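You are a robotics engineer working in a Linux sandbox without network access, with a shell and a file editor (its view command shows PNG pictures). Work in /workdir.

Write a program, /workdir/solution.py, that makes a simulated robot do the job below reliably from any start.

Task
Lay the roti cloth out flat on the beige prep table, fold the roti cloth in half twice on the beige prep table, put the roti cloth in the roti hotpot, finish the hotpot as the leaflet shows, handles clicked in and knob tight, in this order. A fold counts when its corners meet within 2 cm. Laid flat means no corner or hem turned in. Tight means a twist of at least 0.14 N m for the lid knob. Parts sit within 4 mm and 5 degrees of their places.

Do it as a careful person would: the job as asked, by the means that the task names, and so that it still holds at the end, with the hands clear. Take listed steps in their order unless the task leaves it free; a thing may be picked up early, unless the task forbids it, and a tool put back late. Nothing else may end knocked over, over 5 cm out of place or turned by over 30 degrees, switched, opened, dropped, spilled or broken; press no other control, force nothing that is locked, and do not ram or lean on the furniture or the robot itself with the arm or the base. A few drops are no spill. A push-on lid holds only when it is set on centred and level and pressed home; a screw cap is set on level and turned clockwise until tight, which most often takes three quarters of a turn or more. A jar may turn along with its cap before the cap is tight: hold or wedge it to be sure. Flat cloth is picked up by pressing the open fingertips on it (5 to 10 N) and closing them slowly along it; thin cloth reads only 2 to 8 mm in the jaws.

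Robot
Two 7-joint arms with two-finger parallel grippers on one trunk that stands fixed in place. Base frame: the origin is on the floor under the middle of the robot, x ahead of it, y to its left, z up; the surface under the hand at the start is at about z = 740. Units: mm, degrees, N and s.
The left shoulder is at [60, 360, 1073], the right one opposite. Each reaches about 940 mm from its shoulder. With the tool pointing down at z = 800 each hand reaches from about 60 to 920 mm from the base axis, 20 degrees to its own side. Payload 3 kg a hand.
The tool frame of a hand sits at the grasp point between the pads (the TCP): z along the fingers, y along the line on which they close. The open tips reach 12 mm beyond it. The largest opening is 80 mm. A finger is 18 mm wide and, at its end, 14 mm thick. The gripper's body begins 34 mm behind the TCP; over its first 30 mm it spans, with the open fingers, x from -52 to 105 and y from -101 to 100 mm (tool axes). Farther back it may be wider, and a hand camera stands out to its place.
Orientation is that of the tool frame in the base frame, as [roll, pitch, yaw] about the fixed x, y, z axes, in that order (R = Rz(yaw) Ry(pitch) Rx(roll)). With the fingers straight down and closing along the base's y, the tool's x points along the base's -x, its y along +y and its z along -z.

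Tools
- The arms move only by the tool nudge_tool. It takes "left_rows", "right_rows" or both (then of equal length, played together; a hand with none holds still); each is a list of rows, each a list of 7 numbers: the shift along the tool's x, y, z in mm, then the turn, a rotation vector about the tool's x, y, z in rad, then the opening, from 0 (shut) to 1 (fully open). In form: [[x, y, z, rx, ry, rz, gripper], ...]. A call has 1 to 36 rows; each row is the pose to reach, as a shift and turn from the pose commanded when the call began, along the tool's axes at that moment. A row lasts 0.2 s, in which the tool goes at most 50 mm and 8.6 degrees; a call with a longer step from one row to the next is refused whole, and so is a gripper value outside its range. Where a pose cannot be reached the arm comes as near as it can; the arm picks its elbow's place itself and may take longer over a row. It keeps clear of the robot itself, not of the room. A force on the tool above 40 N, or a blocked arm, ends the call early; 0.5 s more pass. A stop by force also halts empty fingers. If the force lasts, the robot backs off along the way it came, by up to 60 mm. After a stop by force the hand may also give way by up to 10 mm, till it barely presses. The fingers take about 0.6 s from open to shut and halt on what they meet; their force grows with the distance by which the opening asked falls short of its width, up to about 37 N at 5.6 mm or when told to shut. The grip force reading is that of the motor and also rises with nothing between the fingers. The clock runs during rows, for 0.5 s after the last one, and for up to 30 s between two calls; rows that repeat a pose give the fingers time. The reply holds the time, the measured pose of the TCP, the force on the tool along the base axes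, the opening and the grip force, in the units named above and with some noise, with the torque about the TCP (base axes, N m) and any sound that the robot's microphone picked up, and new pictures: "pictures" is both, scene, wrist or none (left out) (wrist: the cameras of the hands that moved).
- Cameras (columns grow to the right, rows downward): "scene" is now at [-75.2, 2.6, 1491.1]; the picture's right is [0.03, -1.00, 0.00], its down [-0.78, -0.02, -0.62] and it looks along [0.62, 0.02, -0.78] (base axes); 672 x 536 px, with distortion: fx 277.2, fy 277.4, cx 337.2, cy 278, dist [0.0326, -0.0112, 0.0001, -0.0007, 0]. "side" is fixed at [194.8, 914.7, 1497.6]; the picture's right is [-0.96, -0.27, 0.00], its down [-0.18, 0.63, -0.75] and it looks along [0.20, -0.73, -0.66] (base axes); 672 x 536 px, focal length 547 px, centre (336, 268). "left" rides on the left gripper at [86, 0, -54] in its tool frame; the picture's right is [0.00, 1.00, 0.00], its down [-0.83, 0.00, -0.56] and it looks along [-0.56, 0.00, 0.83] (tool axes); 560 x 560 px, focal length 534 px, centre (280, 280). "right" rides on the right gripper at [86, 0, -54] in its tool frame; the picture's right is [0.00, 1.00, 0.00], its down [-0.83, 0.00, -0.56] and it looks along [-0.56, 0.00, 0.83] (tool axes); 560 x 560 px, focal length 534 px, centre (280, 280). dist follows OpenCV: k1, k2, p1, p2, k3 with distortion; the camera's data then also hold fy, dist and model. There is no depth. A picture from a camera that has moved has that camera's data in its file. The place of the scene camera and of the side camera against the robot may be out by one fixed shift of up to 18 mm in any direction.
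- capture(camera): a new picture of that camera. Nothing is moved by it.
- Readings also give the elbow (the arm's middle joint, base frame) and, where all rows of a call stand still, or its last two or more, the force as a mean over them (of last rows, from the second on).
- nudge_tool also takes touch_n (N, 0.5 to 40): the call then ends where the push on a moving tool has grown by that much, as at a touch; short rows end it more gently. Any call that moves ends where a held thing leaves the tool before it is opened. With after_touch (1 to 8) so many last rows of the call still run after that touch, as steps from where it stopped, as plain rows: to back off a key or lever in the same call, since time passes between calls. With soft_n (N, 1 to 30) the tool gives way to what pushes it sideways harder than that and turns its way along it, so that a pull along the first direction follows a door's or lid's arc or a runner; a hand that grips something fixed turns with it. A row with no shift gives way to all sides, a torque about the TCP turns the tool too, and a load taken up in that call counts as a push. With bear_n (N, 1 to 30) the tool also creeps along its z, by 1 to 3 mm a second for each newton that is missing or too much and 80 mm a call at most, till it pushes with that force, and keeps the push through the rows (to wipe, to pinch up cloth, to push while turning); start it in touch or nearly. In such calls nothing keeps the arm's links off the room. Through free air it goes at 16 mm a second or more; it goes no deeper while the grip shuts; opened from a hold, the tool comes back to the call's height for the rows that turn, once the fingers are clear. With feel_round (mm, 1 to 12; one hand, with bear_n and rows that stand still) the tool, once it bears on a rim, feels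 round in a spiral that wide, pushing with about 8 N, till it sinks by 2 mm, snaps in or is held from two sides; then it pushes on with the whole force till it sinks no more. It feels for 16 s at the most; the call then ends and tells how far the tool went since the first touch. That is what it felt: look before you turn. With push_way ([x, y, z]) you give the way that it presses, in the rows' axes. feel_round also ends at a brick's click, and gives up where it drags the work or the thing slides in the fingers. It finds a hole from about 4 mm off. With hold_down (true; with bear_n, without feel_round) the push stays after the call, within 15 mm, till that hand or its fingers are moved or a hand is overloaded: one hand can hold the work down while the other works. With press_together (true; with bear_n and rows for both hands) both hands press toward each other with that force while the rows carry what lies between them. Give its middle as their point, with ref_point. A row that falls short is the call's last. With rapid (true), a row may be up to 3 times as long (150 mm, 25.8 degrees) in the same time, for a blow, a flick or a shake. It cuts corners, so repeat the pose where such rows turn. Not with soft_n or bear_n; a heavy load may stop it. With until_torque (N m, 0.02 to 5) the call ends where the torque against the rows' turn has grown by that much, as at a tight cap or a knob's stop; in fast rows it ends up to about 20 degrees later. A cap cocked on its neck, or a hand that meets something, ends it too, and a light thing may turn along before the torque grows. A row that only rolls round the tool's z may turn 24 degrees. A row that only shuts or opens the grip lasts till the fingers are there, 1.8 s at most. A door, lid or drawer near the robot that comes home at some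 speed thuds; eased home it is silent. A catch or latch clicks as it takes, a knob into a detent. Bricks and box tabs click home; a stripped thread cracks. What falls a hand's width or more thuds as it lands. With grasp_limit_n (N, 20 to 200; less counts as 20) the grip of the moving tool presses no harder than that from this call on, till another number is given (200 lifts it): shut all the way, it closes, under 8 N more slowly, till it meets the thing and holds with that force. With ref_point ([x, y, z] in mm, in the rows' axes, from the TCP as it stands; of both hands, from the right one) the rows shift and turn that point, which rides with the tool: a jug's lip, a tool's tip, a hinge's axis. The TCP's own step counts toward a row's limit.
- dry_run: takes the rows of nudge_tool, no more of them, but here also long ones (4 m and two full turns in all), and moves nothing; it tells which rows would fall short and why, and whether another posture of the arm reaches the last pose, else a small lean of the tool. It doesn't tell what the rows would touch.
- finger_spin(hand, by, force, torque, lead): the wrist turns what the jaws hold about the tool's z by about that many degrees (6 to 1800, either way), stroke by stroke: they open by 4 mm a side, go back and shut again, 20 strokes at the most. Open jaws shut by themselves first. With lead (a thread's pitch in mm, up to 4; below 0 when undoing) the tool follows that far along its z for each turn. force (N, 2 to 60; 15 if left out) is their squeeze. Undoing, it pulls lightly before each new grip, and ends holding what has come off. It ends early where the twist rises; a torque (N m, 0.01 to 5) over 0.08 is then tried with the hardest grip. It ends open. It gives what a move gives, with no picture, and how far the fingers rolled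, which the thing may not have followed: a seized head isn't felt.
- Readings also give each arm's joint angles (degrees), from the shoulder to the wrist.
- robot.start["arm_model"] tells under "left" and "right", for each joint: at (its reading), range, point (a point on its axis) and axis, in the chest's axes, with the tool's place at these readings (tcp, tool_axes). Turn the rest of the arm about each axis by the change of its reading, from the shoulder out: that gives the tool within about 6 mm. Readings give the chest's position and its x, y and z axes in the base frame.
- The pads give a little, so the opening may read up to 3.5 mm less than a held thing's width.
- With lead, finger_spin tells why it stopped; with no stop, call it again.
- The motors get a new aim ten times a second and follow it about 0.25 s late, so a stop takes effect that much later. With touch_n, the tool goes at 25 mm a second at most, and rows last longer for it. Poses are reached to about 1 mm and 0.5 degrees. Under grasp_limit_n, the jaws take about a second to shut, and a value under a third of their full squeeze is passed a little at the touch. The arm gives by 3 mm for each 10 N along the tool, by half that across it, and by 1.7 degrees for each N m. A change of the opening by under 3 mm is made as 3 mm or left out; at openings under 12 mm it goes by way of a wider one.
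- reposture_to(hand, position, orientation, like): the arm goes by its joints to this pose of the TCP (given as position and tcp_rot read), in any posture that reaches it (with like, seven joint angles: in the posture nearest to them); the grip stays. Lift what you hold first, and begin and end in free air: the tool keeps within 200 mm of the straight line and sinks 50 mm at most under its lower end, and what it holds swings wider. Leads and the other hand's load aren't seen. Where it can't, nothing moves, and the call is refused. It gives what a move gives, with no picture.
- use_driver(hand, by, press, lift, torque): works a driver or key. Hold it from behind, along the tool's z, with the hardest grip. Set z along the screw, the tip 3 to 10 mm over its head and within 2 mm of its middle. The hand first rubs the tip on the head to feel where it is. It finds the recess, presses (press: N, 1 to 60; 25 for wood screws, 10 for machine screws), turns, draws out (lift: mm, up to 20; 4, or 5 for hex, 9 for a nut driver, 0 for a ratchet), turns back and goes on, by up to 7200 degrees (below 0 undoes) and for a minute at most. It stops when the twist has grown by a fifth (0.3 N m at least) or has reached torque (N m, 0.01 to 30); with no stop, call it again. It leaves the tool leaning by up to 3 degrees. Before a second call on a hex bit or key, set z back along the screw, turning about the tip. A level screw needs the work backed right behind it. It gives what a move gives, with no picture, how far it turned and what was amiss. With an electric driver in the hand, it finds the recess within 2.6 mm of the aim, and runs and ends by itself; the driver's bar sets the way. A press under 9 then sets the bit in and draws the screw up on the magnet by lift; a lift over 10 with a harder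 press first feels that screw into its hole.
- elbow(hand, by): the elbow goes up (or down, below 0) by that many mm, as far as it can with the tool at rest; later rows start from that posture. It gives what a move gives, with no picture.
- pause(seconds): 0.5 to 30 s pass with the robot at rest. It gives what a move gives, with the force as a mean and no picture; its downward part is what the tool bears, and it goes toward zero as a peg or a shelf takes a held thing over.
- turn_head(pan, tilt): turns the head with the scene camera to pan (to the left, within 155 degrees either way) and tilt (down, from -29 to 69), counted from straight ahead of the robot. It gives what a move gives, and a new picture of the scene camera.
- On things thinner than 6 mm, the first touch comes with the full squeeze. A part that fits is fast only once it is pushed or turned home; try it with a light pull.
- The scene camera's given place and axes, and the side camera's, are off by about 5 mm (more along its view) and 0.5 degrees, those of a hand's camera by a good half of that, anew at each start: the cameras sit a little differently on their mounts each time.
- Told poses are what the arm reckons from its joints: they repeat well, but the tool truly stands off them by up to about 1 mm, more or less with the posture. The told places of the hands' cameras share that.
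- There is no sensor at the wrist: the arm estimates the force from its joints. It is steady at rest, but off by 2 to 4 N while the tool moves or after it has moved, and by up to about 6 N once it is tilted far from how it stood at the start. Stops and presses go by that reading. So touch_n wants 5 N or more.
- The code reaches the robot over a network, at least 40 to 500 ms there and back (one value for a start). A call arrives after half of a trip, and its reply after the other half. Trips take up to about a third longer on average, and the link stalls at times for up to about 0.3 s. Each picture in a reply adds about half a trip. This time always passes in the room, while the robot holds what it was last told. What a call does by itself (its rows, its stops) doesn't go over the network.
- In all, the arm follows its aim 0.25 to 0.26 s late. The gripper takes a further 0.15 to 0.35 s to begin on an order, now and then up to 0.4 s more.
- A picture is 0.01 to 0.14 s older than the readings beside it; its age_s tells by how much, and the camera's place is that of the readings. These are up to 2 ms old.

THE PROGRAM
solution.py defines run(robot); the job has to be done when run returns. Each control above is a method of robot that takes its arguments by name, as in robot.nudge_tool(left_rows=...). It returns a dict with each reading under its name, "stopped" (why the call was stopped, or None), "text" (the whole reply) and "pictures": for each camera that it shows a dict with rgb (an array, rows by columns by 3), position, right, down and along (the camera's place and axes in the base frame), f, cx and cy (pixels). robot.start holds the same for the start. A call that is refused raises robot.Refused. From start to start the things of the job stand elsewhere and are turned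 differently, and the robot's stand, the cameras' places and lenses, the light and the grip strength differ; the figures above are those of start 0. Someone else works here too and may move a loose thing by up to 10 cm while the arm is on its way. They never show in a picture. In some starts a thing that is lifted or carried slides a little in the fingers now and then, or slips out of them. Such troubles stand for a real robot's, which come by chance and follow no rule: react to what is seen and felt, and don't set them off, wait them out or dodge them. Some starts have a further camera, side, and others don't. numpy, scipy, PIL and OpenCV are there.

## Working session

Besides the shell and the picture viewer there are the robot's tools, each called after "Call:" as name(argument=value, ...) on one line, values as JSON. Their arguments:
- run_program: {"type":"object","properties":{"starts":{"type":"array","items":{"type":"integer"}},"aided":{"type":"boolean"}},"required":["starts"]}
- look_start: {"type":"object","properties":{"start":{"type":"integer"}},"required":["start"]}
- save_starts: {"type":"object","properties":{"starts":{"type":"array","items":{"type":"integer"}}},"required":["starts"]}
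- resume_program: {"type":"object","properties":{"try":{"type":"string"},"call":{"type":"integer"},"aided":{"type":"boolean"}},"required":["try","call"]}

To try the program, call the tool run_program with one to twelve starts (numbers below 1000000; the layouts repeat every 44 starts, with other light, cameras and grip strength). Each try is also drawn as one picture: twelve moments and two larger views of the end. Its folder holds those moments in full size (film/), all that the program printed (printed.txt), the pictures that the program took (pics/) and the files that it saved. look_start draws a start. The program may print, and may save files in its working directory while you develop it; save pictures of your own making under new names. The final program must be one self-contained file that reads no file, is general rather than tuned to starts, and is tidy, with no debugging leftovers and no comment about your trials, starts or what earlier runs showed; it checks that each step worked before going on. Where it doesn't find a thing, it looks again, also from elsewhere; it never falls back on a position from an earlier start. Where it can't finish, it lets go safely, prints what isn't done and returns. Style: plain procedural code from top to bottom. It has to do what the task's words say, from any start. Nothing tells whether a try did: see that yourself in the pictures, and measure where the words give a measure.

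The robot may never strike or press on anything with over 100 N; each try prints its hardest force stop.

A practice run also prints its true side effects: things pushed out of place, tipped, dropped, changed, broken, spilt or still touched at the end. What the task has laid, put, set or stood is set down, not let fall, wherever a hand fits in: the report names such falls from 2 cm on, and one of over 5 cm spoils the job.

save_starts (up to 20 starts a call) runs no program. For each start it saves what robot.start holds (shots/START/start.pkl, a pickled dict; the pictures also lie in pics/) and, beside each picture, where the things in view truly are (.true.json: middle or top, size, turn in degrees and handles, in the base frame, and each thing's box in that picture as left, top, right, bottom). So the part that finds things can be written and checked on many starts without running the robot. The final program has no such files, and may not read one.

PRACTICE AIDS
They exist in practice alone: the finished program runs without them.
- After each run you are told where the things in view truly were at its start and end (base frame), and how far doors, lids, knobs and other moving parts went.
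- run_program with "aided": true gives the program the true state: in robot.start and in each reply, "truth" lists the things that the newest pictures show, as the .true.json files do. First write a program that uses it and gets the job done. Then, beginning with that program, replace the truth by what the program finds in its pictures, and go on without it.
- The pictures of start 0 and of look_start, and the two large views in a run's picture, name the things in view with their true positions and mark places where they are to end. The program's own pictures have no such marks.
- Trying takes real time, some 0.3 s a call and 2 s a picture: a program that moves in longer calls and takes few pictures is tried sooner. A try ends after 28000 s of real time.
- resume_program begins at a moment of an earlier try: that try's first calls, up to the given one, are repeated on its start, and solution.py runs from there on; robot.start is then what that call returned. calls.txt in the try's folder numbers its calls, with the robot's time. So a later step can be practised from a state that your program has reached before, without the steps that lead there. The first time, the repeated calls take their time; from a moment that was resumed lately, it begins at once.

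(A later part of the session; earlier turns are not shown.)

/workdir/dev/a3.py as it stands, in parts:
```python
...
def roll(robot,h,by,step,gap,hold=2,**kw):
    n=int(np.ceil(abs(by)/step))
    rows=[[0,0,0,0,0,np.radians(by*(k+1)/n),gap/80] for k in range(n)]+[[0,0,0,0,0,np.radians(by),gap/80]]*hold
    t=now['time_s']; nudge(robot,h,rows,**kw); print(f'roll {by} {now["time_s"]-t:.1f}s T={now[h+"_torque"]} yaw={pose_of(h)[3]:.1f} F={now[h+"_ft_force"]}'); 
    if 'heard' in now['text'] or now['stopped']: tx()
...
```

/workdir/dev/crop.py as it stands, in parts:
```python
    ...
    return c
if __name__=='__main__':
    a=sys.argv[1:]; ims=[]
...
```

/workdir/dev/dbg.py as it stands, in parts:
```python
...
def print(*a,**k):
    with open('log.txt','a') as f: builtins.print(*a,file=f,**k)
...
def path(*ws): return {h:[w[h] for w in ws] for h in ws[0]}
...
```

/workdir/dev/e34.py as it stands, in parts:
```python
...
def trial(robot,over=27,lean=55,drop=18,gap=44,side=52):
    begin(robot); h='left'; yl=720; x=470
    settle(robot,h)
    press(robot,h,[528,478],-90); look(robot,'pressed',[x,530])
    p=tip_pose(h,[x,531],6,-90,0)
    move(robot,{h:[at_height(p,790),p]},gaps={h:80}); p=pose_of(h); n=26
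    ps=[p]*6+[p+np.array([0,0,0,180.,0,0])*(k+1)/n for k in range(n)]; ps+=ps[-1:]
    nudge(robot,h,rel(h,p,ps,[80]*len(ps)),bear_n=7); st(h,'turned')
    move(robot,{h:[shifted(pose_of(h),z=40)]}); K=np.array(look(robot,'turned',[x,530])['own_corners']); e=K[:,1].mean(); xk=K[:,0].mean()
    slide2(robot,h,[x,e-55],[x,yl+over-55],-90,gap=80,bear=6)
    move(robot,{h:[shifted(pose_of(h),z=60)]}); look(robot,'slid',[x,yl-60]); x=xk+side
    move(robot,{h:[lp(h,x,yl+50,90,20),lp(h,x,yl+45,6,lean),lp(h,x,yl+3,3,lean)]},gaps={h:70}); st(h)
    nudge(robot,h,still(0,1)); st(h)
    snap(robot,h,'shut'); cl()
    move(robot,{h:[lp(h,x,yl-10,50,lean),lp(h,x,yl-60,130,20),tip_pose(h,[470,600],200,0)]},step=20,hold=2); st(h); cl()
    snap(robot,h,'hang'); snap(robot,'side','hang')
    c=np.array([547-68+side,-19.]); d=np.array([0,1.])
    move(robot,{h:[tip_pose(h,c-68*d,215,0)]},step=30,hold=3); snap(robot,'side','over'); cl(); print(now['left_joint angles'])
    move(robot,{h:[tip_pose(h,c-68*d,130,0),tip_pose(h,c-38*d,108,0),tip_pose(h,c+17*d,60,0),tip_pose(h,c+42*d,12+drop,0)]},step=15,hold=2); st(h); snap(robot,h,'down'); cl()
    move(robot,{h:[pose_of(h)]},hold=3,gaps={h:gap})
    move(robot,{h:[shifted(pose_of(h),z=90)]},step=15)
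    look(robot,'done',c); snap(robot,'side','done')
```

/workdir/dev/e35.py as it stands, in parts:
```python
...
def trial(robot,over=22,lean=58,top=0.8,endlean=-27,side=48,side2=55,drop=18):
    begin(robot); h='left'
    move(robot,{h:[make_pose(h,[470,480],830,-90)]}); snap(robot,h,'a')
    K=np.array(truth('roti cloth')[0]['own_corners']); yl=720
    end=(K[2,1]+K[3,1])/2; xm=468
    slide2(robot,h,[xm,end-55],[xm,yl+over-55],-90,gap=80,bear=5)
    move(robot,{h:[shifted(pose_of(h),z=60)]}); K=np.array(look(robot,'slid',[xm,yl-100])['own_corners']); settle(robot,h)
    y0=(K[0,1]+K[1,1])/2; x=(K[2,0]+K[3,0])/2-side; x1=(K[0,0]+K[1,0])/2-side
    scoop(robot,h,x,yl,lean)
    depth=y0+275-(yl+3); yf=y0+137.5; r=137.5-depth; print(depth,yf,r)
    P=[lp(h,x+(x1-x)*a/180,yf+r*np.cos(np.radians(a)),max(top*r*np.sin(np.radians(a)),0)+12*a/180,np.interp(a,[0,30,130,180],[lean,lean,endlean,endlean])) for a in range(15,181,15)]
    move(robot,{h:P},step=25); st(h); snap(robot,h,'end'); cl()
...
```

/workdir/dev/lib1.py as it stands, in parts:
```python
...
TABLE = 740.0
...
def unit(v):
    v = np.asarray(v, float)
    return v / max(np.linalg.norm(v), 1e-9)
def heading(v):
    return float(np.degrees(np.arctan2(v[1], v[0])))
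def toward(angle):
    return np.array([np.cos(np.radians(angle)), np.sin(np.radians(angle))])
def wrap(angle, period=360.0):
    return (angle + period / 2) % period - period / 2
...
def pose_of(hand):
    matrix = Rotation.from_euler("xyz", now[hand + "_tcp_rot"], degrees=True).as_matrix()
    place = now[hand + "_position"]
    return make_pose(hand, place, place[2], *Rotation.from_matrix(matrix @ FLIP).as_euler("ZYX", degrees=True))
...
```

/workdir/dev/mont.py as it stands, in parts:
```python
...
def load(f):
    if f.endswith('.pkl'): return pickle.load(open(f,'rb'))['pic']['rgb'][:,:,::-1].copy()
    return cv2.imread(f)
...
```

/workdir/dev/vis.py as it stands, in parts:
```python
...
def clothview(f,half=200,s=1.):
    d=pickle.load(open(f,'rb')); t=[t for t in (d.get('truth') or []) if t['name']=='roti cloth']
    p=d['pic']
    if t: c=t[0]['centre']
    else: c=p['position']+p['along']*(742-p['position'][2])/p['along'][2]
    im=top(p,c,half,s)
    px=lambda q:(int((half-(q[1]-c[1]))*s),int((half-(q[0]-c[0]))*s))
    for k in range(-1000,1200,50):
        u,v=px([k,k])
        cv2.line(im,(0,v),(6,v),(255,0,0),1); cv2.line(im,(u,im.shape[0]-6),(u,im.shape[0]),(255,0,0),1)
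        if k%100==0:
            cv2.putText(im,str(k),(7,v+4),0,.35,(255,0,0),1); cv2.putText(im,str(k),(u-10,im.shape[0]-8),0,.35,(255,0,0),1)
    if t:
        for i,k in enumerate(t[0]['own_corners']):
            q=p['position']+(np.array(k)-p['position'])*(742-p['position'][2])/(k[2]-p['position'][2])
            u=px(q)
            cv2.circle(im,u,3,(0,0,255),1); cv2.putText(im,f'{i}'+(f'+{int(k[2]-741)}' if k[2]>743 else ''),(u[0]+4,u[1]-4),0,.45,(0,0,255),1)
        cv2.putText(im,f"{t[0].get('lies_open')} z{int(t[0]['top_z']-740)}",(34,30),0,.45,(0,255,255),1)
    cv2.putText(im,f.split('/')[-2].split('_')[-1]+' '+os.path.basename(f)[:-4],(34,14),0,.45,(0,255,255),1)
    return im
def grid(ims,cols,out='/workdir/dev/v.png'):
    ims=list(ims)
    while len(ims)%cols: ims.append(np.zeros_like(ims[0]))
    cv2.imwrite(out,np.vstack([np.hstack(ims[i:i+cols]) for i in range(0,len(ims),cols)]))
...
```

View /workdir/dev/v.png

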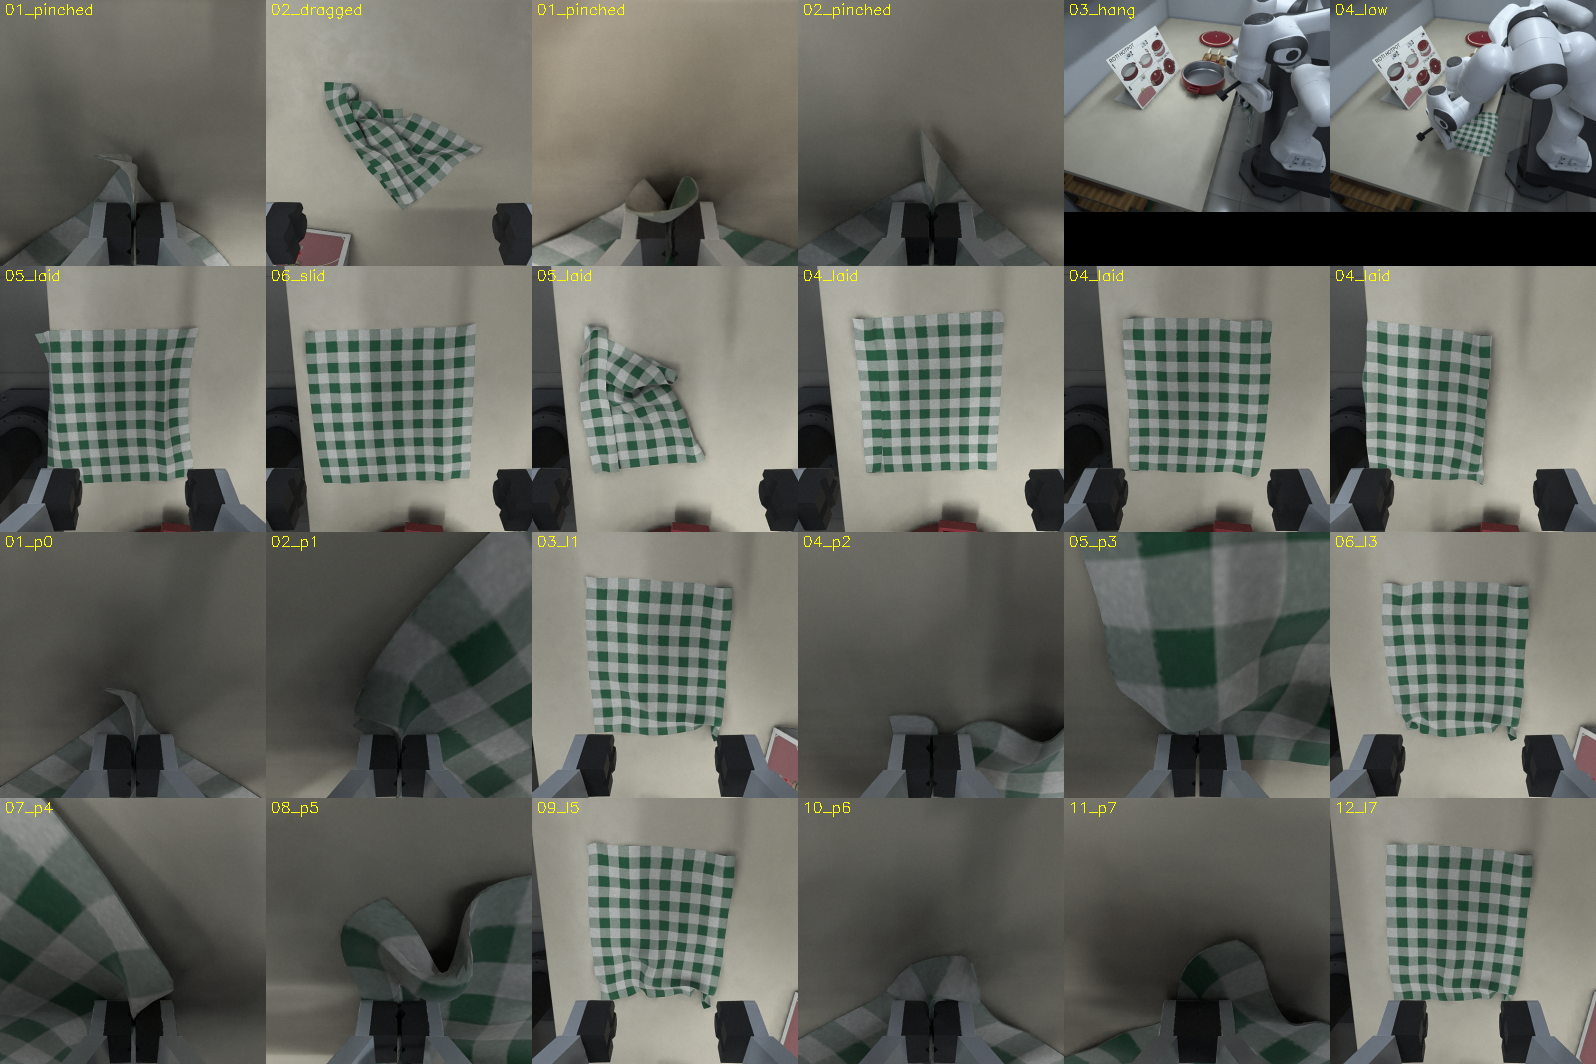

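```bash
cd /workdir; python3 - <<'E'
import cv2,numpy as np,glob,pickle,sys
print(cv2.__version__, hasattr(cv2,'SIFT_create'))
sys.path.insert(0,'dev'); import vis
ims=[]
for f in sorted(glob.glob('runs/007_start*/01_cloth.pkl'))[:12]:
    d=pickle.load(open(f,'rb')); p=d['pic']
    rgb=cv2.GaussianBlur(p['rgb'].astype(np.float32),(0,0),1.0)+4
    L=np.log(rgb); a=L[...,1]-L[...,0]; b=L[...,2]-L[...,1]
    H,_,_=np.histogram2d(a.ravel(),b.ravel(),bins=200,range=[[-.3,.7],[-.5,.5]])
    i,j=np.unravel_index(cv2.GaussianBlur(H,(0,0),2).argmax(),H.shape); ta,tb=-.3+(i+.5)*.005,-.5+(j+.5)*.005
    g=(a-ta>0.35); near=cv2.dilate(g.astype(np.uint8),np.ones((21,21)))>0
    H,_,_=np.histogram2d((a-ta)[near],(b-tb)[near],bins=200,range=[[-.2,.8],[-.4,.6]])
    im=cv2.applyColorMap((np.log1p(H)/np.log1p(H).max()*255).astype(np.uint8),cv2.COLORMAP_JET)
    cv2.line(im,(80,0),(80,200),(255,255,255),1); cv2.line(im,(0,40),(200,40),(255,255,255),1)
    print(f[9:17],round(ta,3),round(tb,3),np.median(rgb[near&g],0).round(),np.percentile(rgb[near][:,1],95).round())
    v=np.clip(np.stack([(b-tb)*900+60,(a-ta)*500+60,(b-tb+a-ta)*700+60],-1),0,255).astype(np.uint8)
    ims.append(np.hstack([im,cv2.resize(v[...,2][...,None].repeat(3,2),(200,200),interpolation=cv2.INTER_AREA)]))
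vis.grid(ims,4)
E
```

```text
4.12.0 True
start1/0 0.003 -0.073 [ 57. 102.  78.] 198.0
start10/ -0.077 -0.128 [46. 77. 56.] 156.0
start11/ -0.012 -0.062 [38. 67. 53.] 136.0
start16/ -0.008 -0.097 [47. 85. 63.] 173.0
start2/0 -0.057 -0.102 [44. 74. 55.] 142.0
start3/0 -0.012 -0.073 [45. 82. 64.] 159.0
start4/0 0.003 -0.087 [40. 75. 57.] 148.0
start5/0 -0.017 -0.083 [ 58. 104.  79.] 195.0
start6/0 0.028 -0.083 [40. 76. 58.] 150.0
start7/0 -0.012 -0.078 [46. 85. 64.] 171.0
start8/0 -0.037 -0.092 [43. 74. 56.] 147.0
start9/0 -0.017 -0.132 [50. 89. 65.] 178.0
```

View /workdir/dev/v.png

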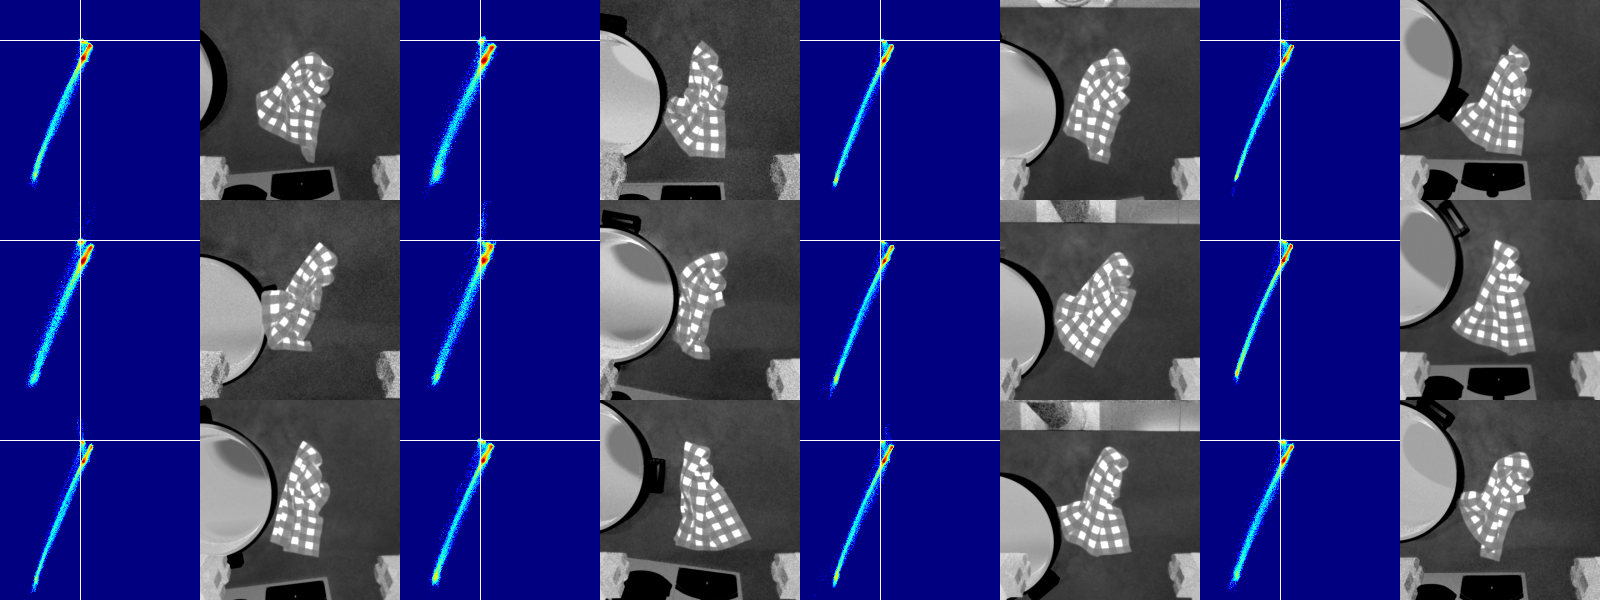

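```bash
mkdir -p /workdir/src; cd /workdir; cat > src/see.py <<'E'
# ---------------------------------------------------------------- pictures

def colour_planes(rgb):
    """Log green over red, log blue over green and log brightness."""
    logs = np.log(cv2.GaussianBlur(rgb.astype(np.float32), (0, 0), 0.9) + 4)
    return np.dstack([logs[..., 1] - logs[..., 0], logs[..., 2] - logs[..., 1], logs.mean(axis=2)])


def table_tint(planes):
    """The commonest colour of the brighter half of a picture."""
    bright = planes[planes[..., 2] > np.median(planes[..., 2])]
    counts = np.histogram2d(bright[:, 0], bright[:, 1], bins=120, range=[[-0.3, 0.3]] * 2)[0]
    peak = np.unravel_index(cv2.GaussianBlur(counts, (0, 0), 2).argmax(), counts.shape)
    return np.array([peak[0] * 0.005 - 0.2975, peak[1] * 0.005 - 0.2975, 0.0])


def plan_of(view, z):
    """The picture laid onto the level z, one pixel a millimetre, columns along x and rows along y."""
    origin = view["position"][:2] + view["along"][:2] * (z - view["position"][2]) / view["along"][2] - PLAN / 2
    x, y = np.meshgrid(origin[0] + np.arange(PLAN), origin[1] + np.arange(PLAN))
    rays = np.dstack([x, y, np.full_like(x, z)]) - view["position"]
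    column = (view["cx"] - 0.5 + view["f"] * (rays @ view["right"]) / (rays @ view["along"])).astype(np.float32)
    row = (view["cy"] - 0.5 + view["f"] * (rays @ view["down"]) / (rays @ view["along"])).astype(np.float32)
    green, blue, light = cv2.split(cv2.remap(view["planes"], column, row, cv2.INTER_LINEAR))
    seen = cv2.remap(view["clear"], column, row, cv2.INTER_NEAREST) > 0
    return {"origin": origin, "x": x, "y": y, "green": green, "blue": blue, "light": light, "seen": seen}


def sample(image, plan, points):
    at = np.asarray(points) - plan["origin"]
    return ndimage.map_coordinates(np.asarray(image, np.float32), [at[..., 1], at[..., 0]], order=1)


def disc(radius):
    return cv2.getStructuringElement(cv2.MORPH_ELLIPSE, (2 * radius + 1, 2 * radius + 1))


def grown(mask, radius):
    change = cv2.dilate if radius > 0 else cv2.erode
    return change(mask.astype(np.uint8), disc(abs(radius))) > 0


def largest(mask):
    labels, count = ndimage.label(mask)
    return labels == 1 + np.bincount(labels.ravel())[1:].argmax() if count else mask


def outline_of(mask, plan):
    contour = max(cv2.findContours(mask.astype(np.uint8), cv2.RETR_EXTERNAL, cv2.CHAIN_APPROX_NONE)[0], key=len)
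    points = contour[:, 0] + plan["origin"]
    lengths = np.concatenate([[0], np.cumsum(np.linalg.norm(np.diff(points, axis=0), axis=1))])
    steps = np.arange(0, lengths[-1], 1.0)
    even = np.column_stack([np.interp(steps, lengths, column) for column in points.T])
    return ndimage.gaussian_filter1d(even[::-1], 1.5, axis=0, mode="wrap")


# ---------------------------------------------------------------- finding the cloth

def cloth_mask(plan):
    shade = cv2.GaussianBlur(plan["green"] - plan["blue"], (0, 0), 1.0)
    dark = grown(grown(plan["seen"] & (plan["green"] > 0.3) & (shade > 0.4), -1), 1)
    dark &= largest(grown(dark, 25))
    if dark.sum() < 400:
        return None
    cool = cv2.GaussianBlur(plan["green"] + plan["blue"], (0, 0), 1.2)
    floor = np.median(plan["light"][dark]) + 0.15
    tinted = (shade > 0.045) & (plan["green"] > 0.05) & (cool > 0.06) & ((plan["light"] > floor) | (shade > 0.3))
    tinted = dark | (grown(grown(tinted & plan["seen"], -2), 2) & grown(dark, 34))
    pale = (cool > 0.04) & (plan["light"] > floor) & (shade > -0.07) & plan["seen"]
    mask = grown(grown(tinted | (pale & grown(tinted, 19)), 1), -1)
    mask = ndimage.binary_fill_holes(largest(grown(mask, -3)))
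    return grown(mask, 3)


def corner_at(plan, mask, levels, outline, index):
    """How well the checks at this bend of the outline match a corner of the cloth."""
    hems, anchors = [], []
    for sign in (1, -1):
        points = outline[(index + sign * np.arange(6, 32)) % len(outline)]
        hems.append(unit(points[-6:].mean(axis=0) - points[:6].mean(axis=0)))
        anchors.append(points.mean(axis=0))
    if not 55 < wrap(heading(hems[1]) - heading(hems[0])) < 120:
        return None
    tip = anchors[0] + hems[0] * np.linalg.solve(np.column_stack([hems[0], -hems[1]]), anchors[1] - anchors[0])[0]
    cells = np.array([k + part for k in range(3) for part in (0.22, 0.5, 0.78)])
    u, v = np.meshgrid(cells, cells, indexing="ij")
    best = {"fit": 0.0}
    for short_u, short_v in itertools.product((1.03, 0.95, 0.87), repeat=2):
        points = tip + CHECK * (short_u * u[..., None] * hems[0] + short_v * v[..., None] * hems[1])
        seen, inside = sample(levels, plan, points), sample(mask, plan, points)
        for odd_u, odd_v in itertools.product((0, 1), repeat=2):
            wanted = (u.astype(int) + odd_u) % 2 + (v.astype(int) + odd_v) % 2
            agree = inside * (np.abs(seen - wanted) < 0.5)
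            fit = 0.7 * agree[:6, :6].mean() + 0.3 * agree.mean()
            if fit > best["fit"]:
                best = {"fit": fit, "tip": tip, "kind": odd_u + odd_v, "out": heading(-hems[0] - hems[1])}
    return best


def find_cloth(view):
    """The cloth's outline and those of its own corners that show. Kinds 0, 1, 2 end in a white, pale or dark check."""
    plan = plan_of(view, TABLE + 2)
    mask = cloth_mask(plan)
    if mask is None:
        return None
    outline = outline_of(mask, plan)
    ahead, behind = np.roll(outline, -18, axis=0) - outline, outline - np.roll(outline, 18, axis=0)
    bend = wrap(np.degrees(np.arctan2(ahead[:, 1], ahead[:, 0]) - np.arctan2(behind[:, 1], behind[:, 0])))
    bend = ndimage.gaussian_filter1d(bend, 2, mode="wrap")
    peaks = np.flatnonzero((bend > 45) & (bend == ndimage.maximum_filter1d(bend, 31, mode="wrap")))
    levels = np.interp(plan["green"] - plan["blue"], [-0.025, 0.08, 0.2, 0.55], [0, 1, 1.2, 2])
    corners = [corner_at(plan, mask, levels, outline, index) for index in peaks]
    return {"plan": plan, "mask": mask, "outline": outline, "area": mask.sum() / SIDE ** 2,
            "centre": np.array([plan["x"][mask].mean(), plan["y"][mask].mean()]),
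            "whole": not (grown(mask, 4) & ~plan["seen"]).any(),
            "corners": sorted((c for c in corners if c and c["fit"] > CORNER_FIT), key=lambda c: -c["fit"])}
E
cat > dev/ts.py <<'E'
import sys,glob,pickle,itertools,numpy as np,cv2,os
from scipy import ndimage,optimize
exec(open('/workdir/dev/lib1.py').read())
PLAN=640; SIDE=275.; CHECK=SIDE/16; CORNER_FIT=0.3
exec(open('/workdir/src/see.py').read())
def mkview(p,tint=None):
    v={k:(np.array(p[k],float) if k in('position','right','down','along') else p[k]) for k in p}
    pl=colour_planes(p['rgb']); v['planes']=(pl-(table_tint(pl) if tint is None else tint)).astype(np.float32)
    c=np.ones((560,560),np.uint8); c[415:,:115]=0; c[415:,-115:]=0; v['clear']=c
    return v
def rgbplan(v,z):
    w=dict(v); w['planes']=v['rgb'].astype(np.float32); p=plan_of(w,z); return np.dstack([p['light'],p['blue'],p['green']]).astype(np.uint8)
def draw(v,c,name,t=None,half=200,s=1.0):
    im=np.ascontiguousarray(rgbplan(v,742).transpose(1,0,2)[::-1,::-1]); o=plan_of(v,742)['origin']
    px=lambda q:(int(round(PLAN-1-(q[1]-o[1]))),int(round(PLAN-1-(q[0]-o[0]))))
    m=(PLAN//2,PLAN//2)
    if c:
        for q in c['outline'][::2]: im[px(q)[1]%PLAN,px(q)[0]%PLAN]=(255,0,0)
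        for k in c['corners']:
            col=(0,255,255) if k['fit']>0.7 else (255,0,255)
            cv2.line(im,px(k['tip']),px(k['tip']+15*toward(k['out'])),col,2); cv2.putText(im,f"{'WPD'[k['kind']]}{k['fit']*100:.0f}",px(k['tip']+22*toward(k['out'])+[-4,14]),0,.45,col,1)
        m=px(c['centre'])
    if t:
        for i,k in enumerate(t['own_corners']):
            cv2.circle(im,px(k),3,(0,0,255),1); cv2.putText(im,f'{i}'+(f'+{int(k[2]-741)}' if k[2]>744 else ''),(px(k)[0]+4,px(k)[1]+12),0,.4,(0,0,255),1)
    im=cv2.getRectSubPix(im,(2*half,2*half),m)
    cv2.putText(im,name+(f" a{c['area']:.2f} {int(c['centre'][0])},{int(c['centre'][1])}" if c else ''),(4,14),0,.45,(255,255,0),1)
    return cv2.resize(im,None,fx=s,fy=s,interpolation=cv2.INTER_AREA)
def grid(ims,cols,out='/workdir/dev/v.png'):
    ims=list(ims)
    while len(ims)%cols: ims.append(np.zeros_like(ims[0]))
    cv2.imwrite(out,np.vstack([np.hstack(ims[i:i+cols]) for i in range(0,len(ims),cols)]))
if __name__=='__main__':
    ims=[]
    for f in sys.argv[4:]:
        d=pickle.load(open(f,'rb')); v=mkview(d['pic'],d.get('tint')); t=[t for t in (d.get('truth') or []) if t['name']=='roti cloth']
        ims.append(draw(v,find_cloth(v),f.split('/')[-2].replace('_start',':')+' '+os.path.basename(f)[:-4],t[0] if t else None,int(sys.argv[2]),float(sys.argv[3])))
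    grid(ims,int(sys.argv[1]))
E
time python3 dev/ts.py 5 180 0.88 runs/007_start*/01_cloth.pkl runs/017_start7/02*.pkl runs/02[3457]_start7/*laid.pkl runs/028_start7/0[56]*.pkl runs/057_start7/{02,08,14}*.pkl runs/021_start7/{06,09}*.pkl
```

```text
real	0m13.396s
user	0m11.431s
sys	0m1.259s
```

View /workdir/dev/v.png

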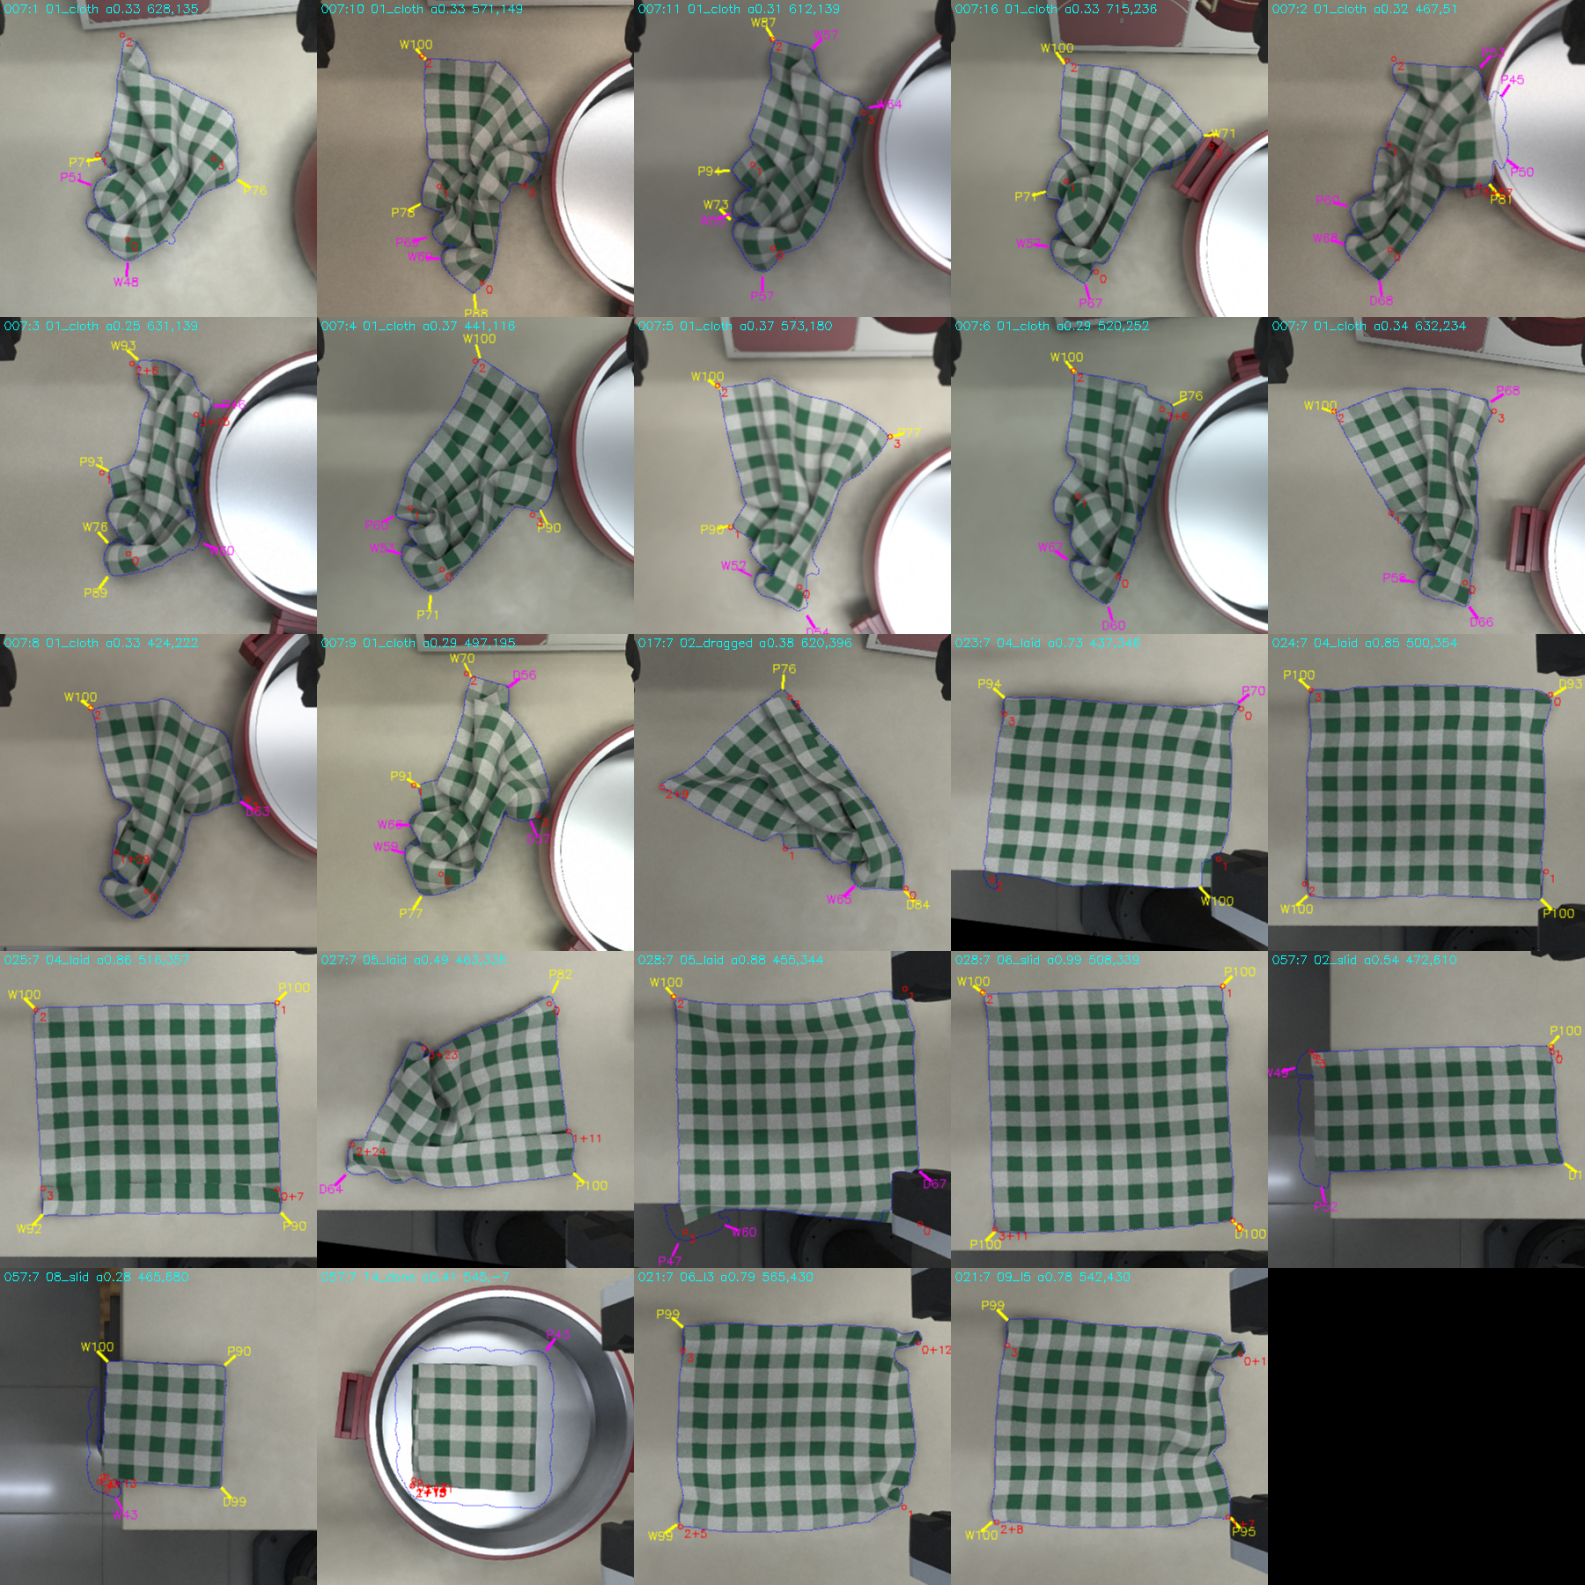

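```bash
cd /workdir; for r in 023 024 025 028; do echo "== $r"; sed -n '/^def run/,$p' runs/${r}_start7/solution.py | grep -E "pinch3\(|both\(|unpinch" | cut -c1-260; grep cloth runs/${r}_start7/log.txt | tail -n 3; done
```

```text
== 023
    pinch3(robot,'right',np.array(c['own_corners'][1][:2])+[32,20],270,tilt=12)
    pinch3(robot,'left',np.array(c['own_corners'][2][:2])+[32,-20],-90)
    def both(x,h,span=232,y=240): return {'right':leaning('right',np.array([x,y]),h,270,12),'left':tip_pose('left',[x,y+span],h,-90,0)}
    move(robot,path({h:shifted(pose_of(h),z=30) for h in ('left','right')},both(560,200,226),both(690,290,230)),step=35,hold=4); st('left'); st('right')
    move(robot,path(both(690,250),both(600,205),both(430,40),both(375,10)),step=25); st('left'); st('right')
    move(robot,path(both(375,6)),gaps={'left':60,'right':60},hold=4)
    move(robot,path(both(375,70)))
 cloth [[675, 284, 753], [491, 291, 740], [462, 565, 741], [665, 550, 741]] top 768.0 open 0.78
hang cloth [[591, 207, 746], [572, 236, 938], [595, 483, 943], [594, 473, 742]] top 977.0 open 0.11
laid cloth [[532, 197, 741], [361, 223, 741], [338, 480, 706], [526, 466, 741]] top 758.0 open 0.74
== 024
    pinch3(robot,'right',A,ryaw(A),tilt=12)
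    pinch3(robot,'left',np.array(c['own_corners'][2][:2])+[32,-20],-90)
    def both(x,h,span=228,y=240): return {'right':leaning('right',np.array([x,y]),h,ryaw([x,y]),12),'left':tip_pose('left',[x,y+span],h,-90,0)}
    move(robot,path({h:shifted(pose_of(h),z=30) for h in ('left','right')},both(560,200,224),both(700,300,226)),step=35,hold=4); st('left'); st('right')
    move(robot,path(both(700,250),both(610,205),both(450,40),both(395,10)),step=25); st('left'); st('right')
    move(robot,path(both(395,6)),gaps={'left':60,'right':60},hold=4)
    move(robot,path(both(395,70)))
 cloth [[674, 283, 752], [486, 290, 741], [460, 561, 741], [665, 550, 741]] top 768.0 open 0.78
hang cloth [[727, 211, 833], [694, 228, 1015], [693, 487, 1019], [689, 474, 814]] top 1057.0 open 0.12
laid cloth [[611, 214, 741], [410, 219, 741], [396, 493, 741], [616, 486, 741]] top 767.0 open 0.85
== 025
    pinch3(robot,'right',A,ryaw(A),tilt=10,gap=40)
    pinch3(robot,'left',np.array(c['own_corners'][3][:2])+[-26,-20],-90,gap=40)
    def both(x,h,span=228,y=240): return {'right':leaning('right',np.array([x,y]),h,ryaw([x,y]),12),'left':tip_pose('left',[x,y+span],h,-90,0)}
    move(robot,path({h:shifted(pose_of(h),z=30) for h in ('left','right')},both(600,200,224),both(700,300,226)),step=35,hold=4); st('left'); st('right')
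    move(robot,path(both(700,250),both(610,205),both(470,50),both(420,20)),step=25); st('left'); st('right')
    move(robot,path(both(420,15)),gaps={'left':80,'right':80},hold=4)
    move(robot,path(both(420,70)))
 cloth [[597, 222, 740], [435, 207, 741], [411, 481, 741], [621, 484, 741]] top 756.0 open 0.83
hang cloth [[709, 228, 1024], [725, 223, 817], [699, 493, 820], [710, 485, 1021]] top 1054.0 open 0.14
laid cloth [[426, 223, 748], [638, 223, 742], [630, 497, 741], [427, 489, 743]] top 757.0 open 0.88
== 028
    pinch3(robot,'right',A,135,gap=38)
    pinch3(robot,'left',np.array(c['own_corners'][2][:2])+[-28,-28],-135,gap=38)
    def both(x,h,span=200,y=245): return {'right':leaning('right',np.array([x,y]),h,135,0),'left':tip_pose('left',[x,y+span],h,-135,0)}
    move(robot,path({h:shifted(pose_of(h),z=30) for h in ('left','right')},both(480,220,198),both(280,300,198)),step=35,hold=6); st('left'); st('right')
    move(robot,path(both(280,250),both(360,205),both(500,40),both(540,12),both(545,6)),step=25); st('left'); st('right')
    unpinch3(robot,{'left':45,'right':-45})
low cloth [[334, 201, 740], [583, 230, 741], [576, 477, 752], [318, 471, 746]] top 769.0 open 0.83
laid cloth [[325, 199, 738], [592, 216, 742], [583, 479, 742], [316, 466, 726]] top 755.0 open 0.92
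slid cloth [[383, 200, 743], [649, 211, 742], [642, 484, 741], [373, 470, 752]] top 752.0 open 0.99
```

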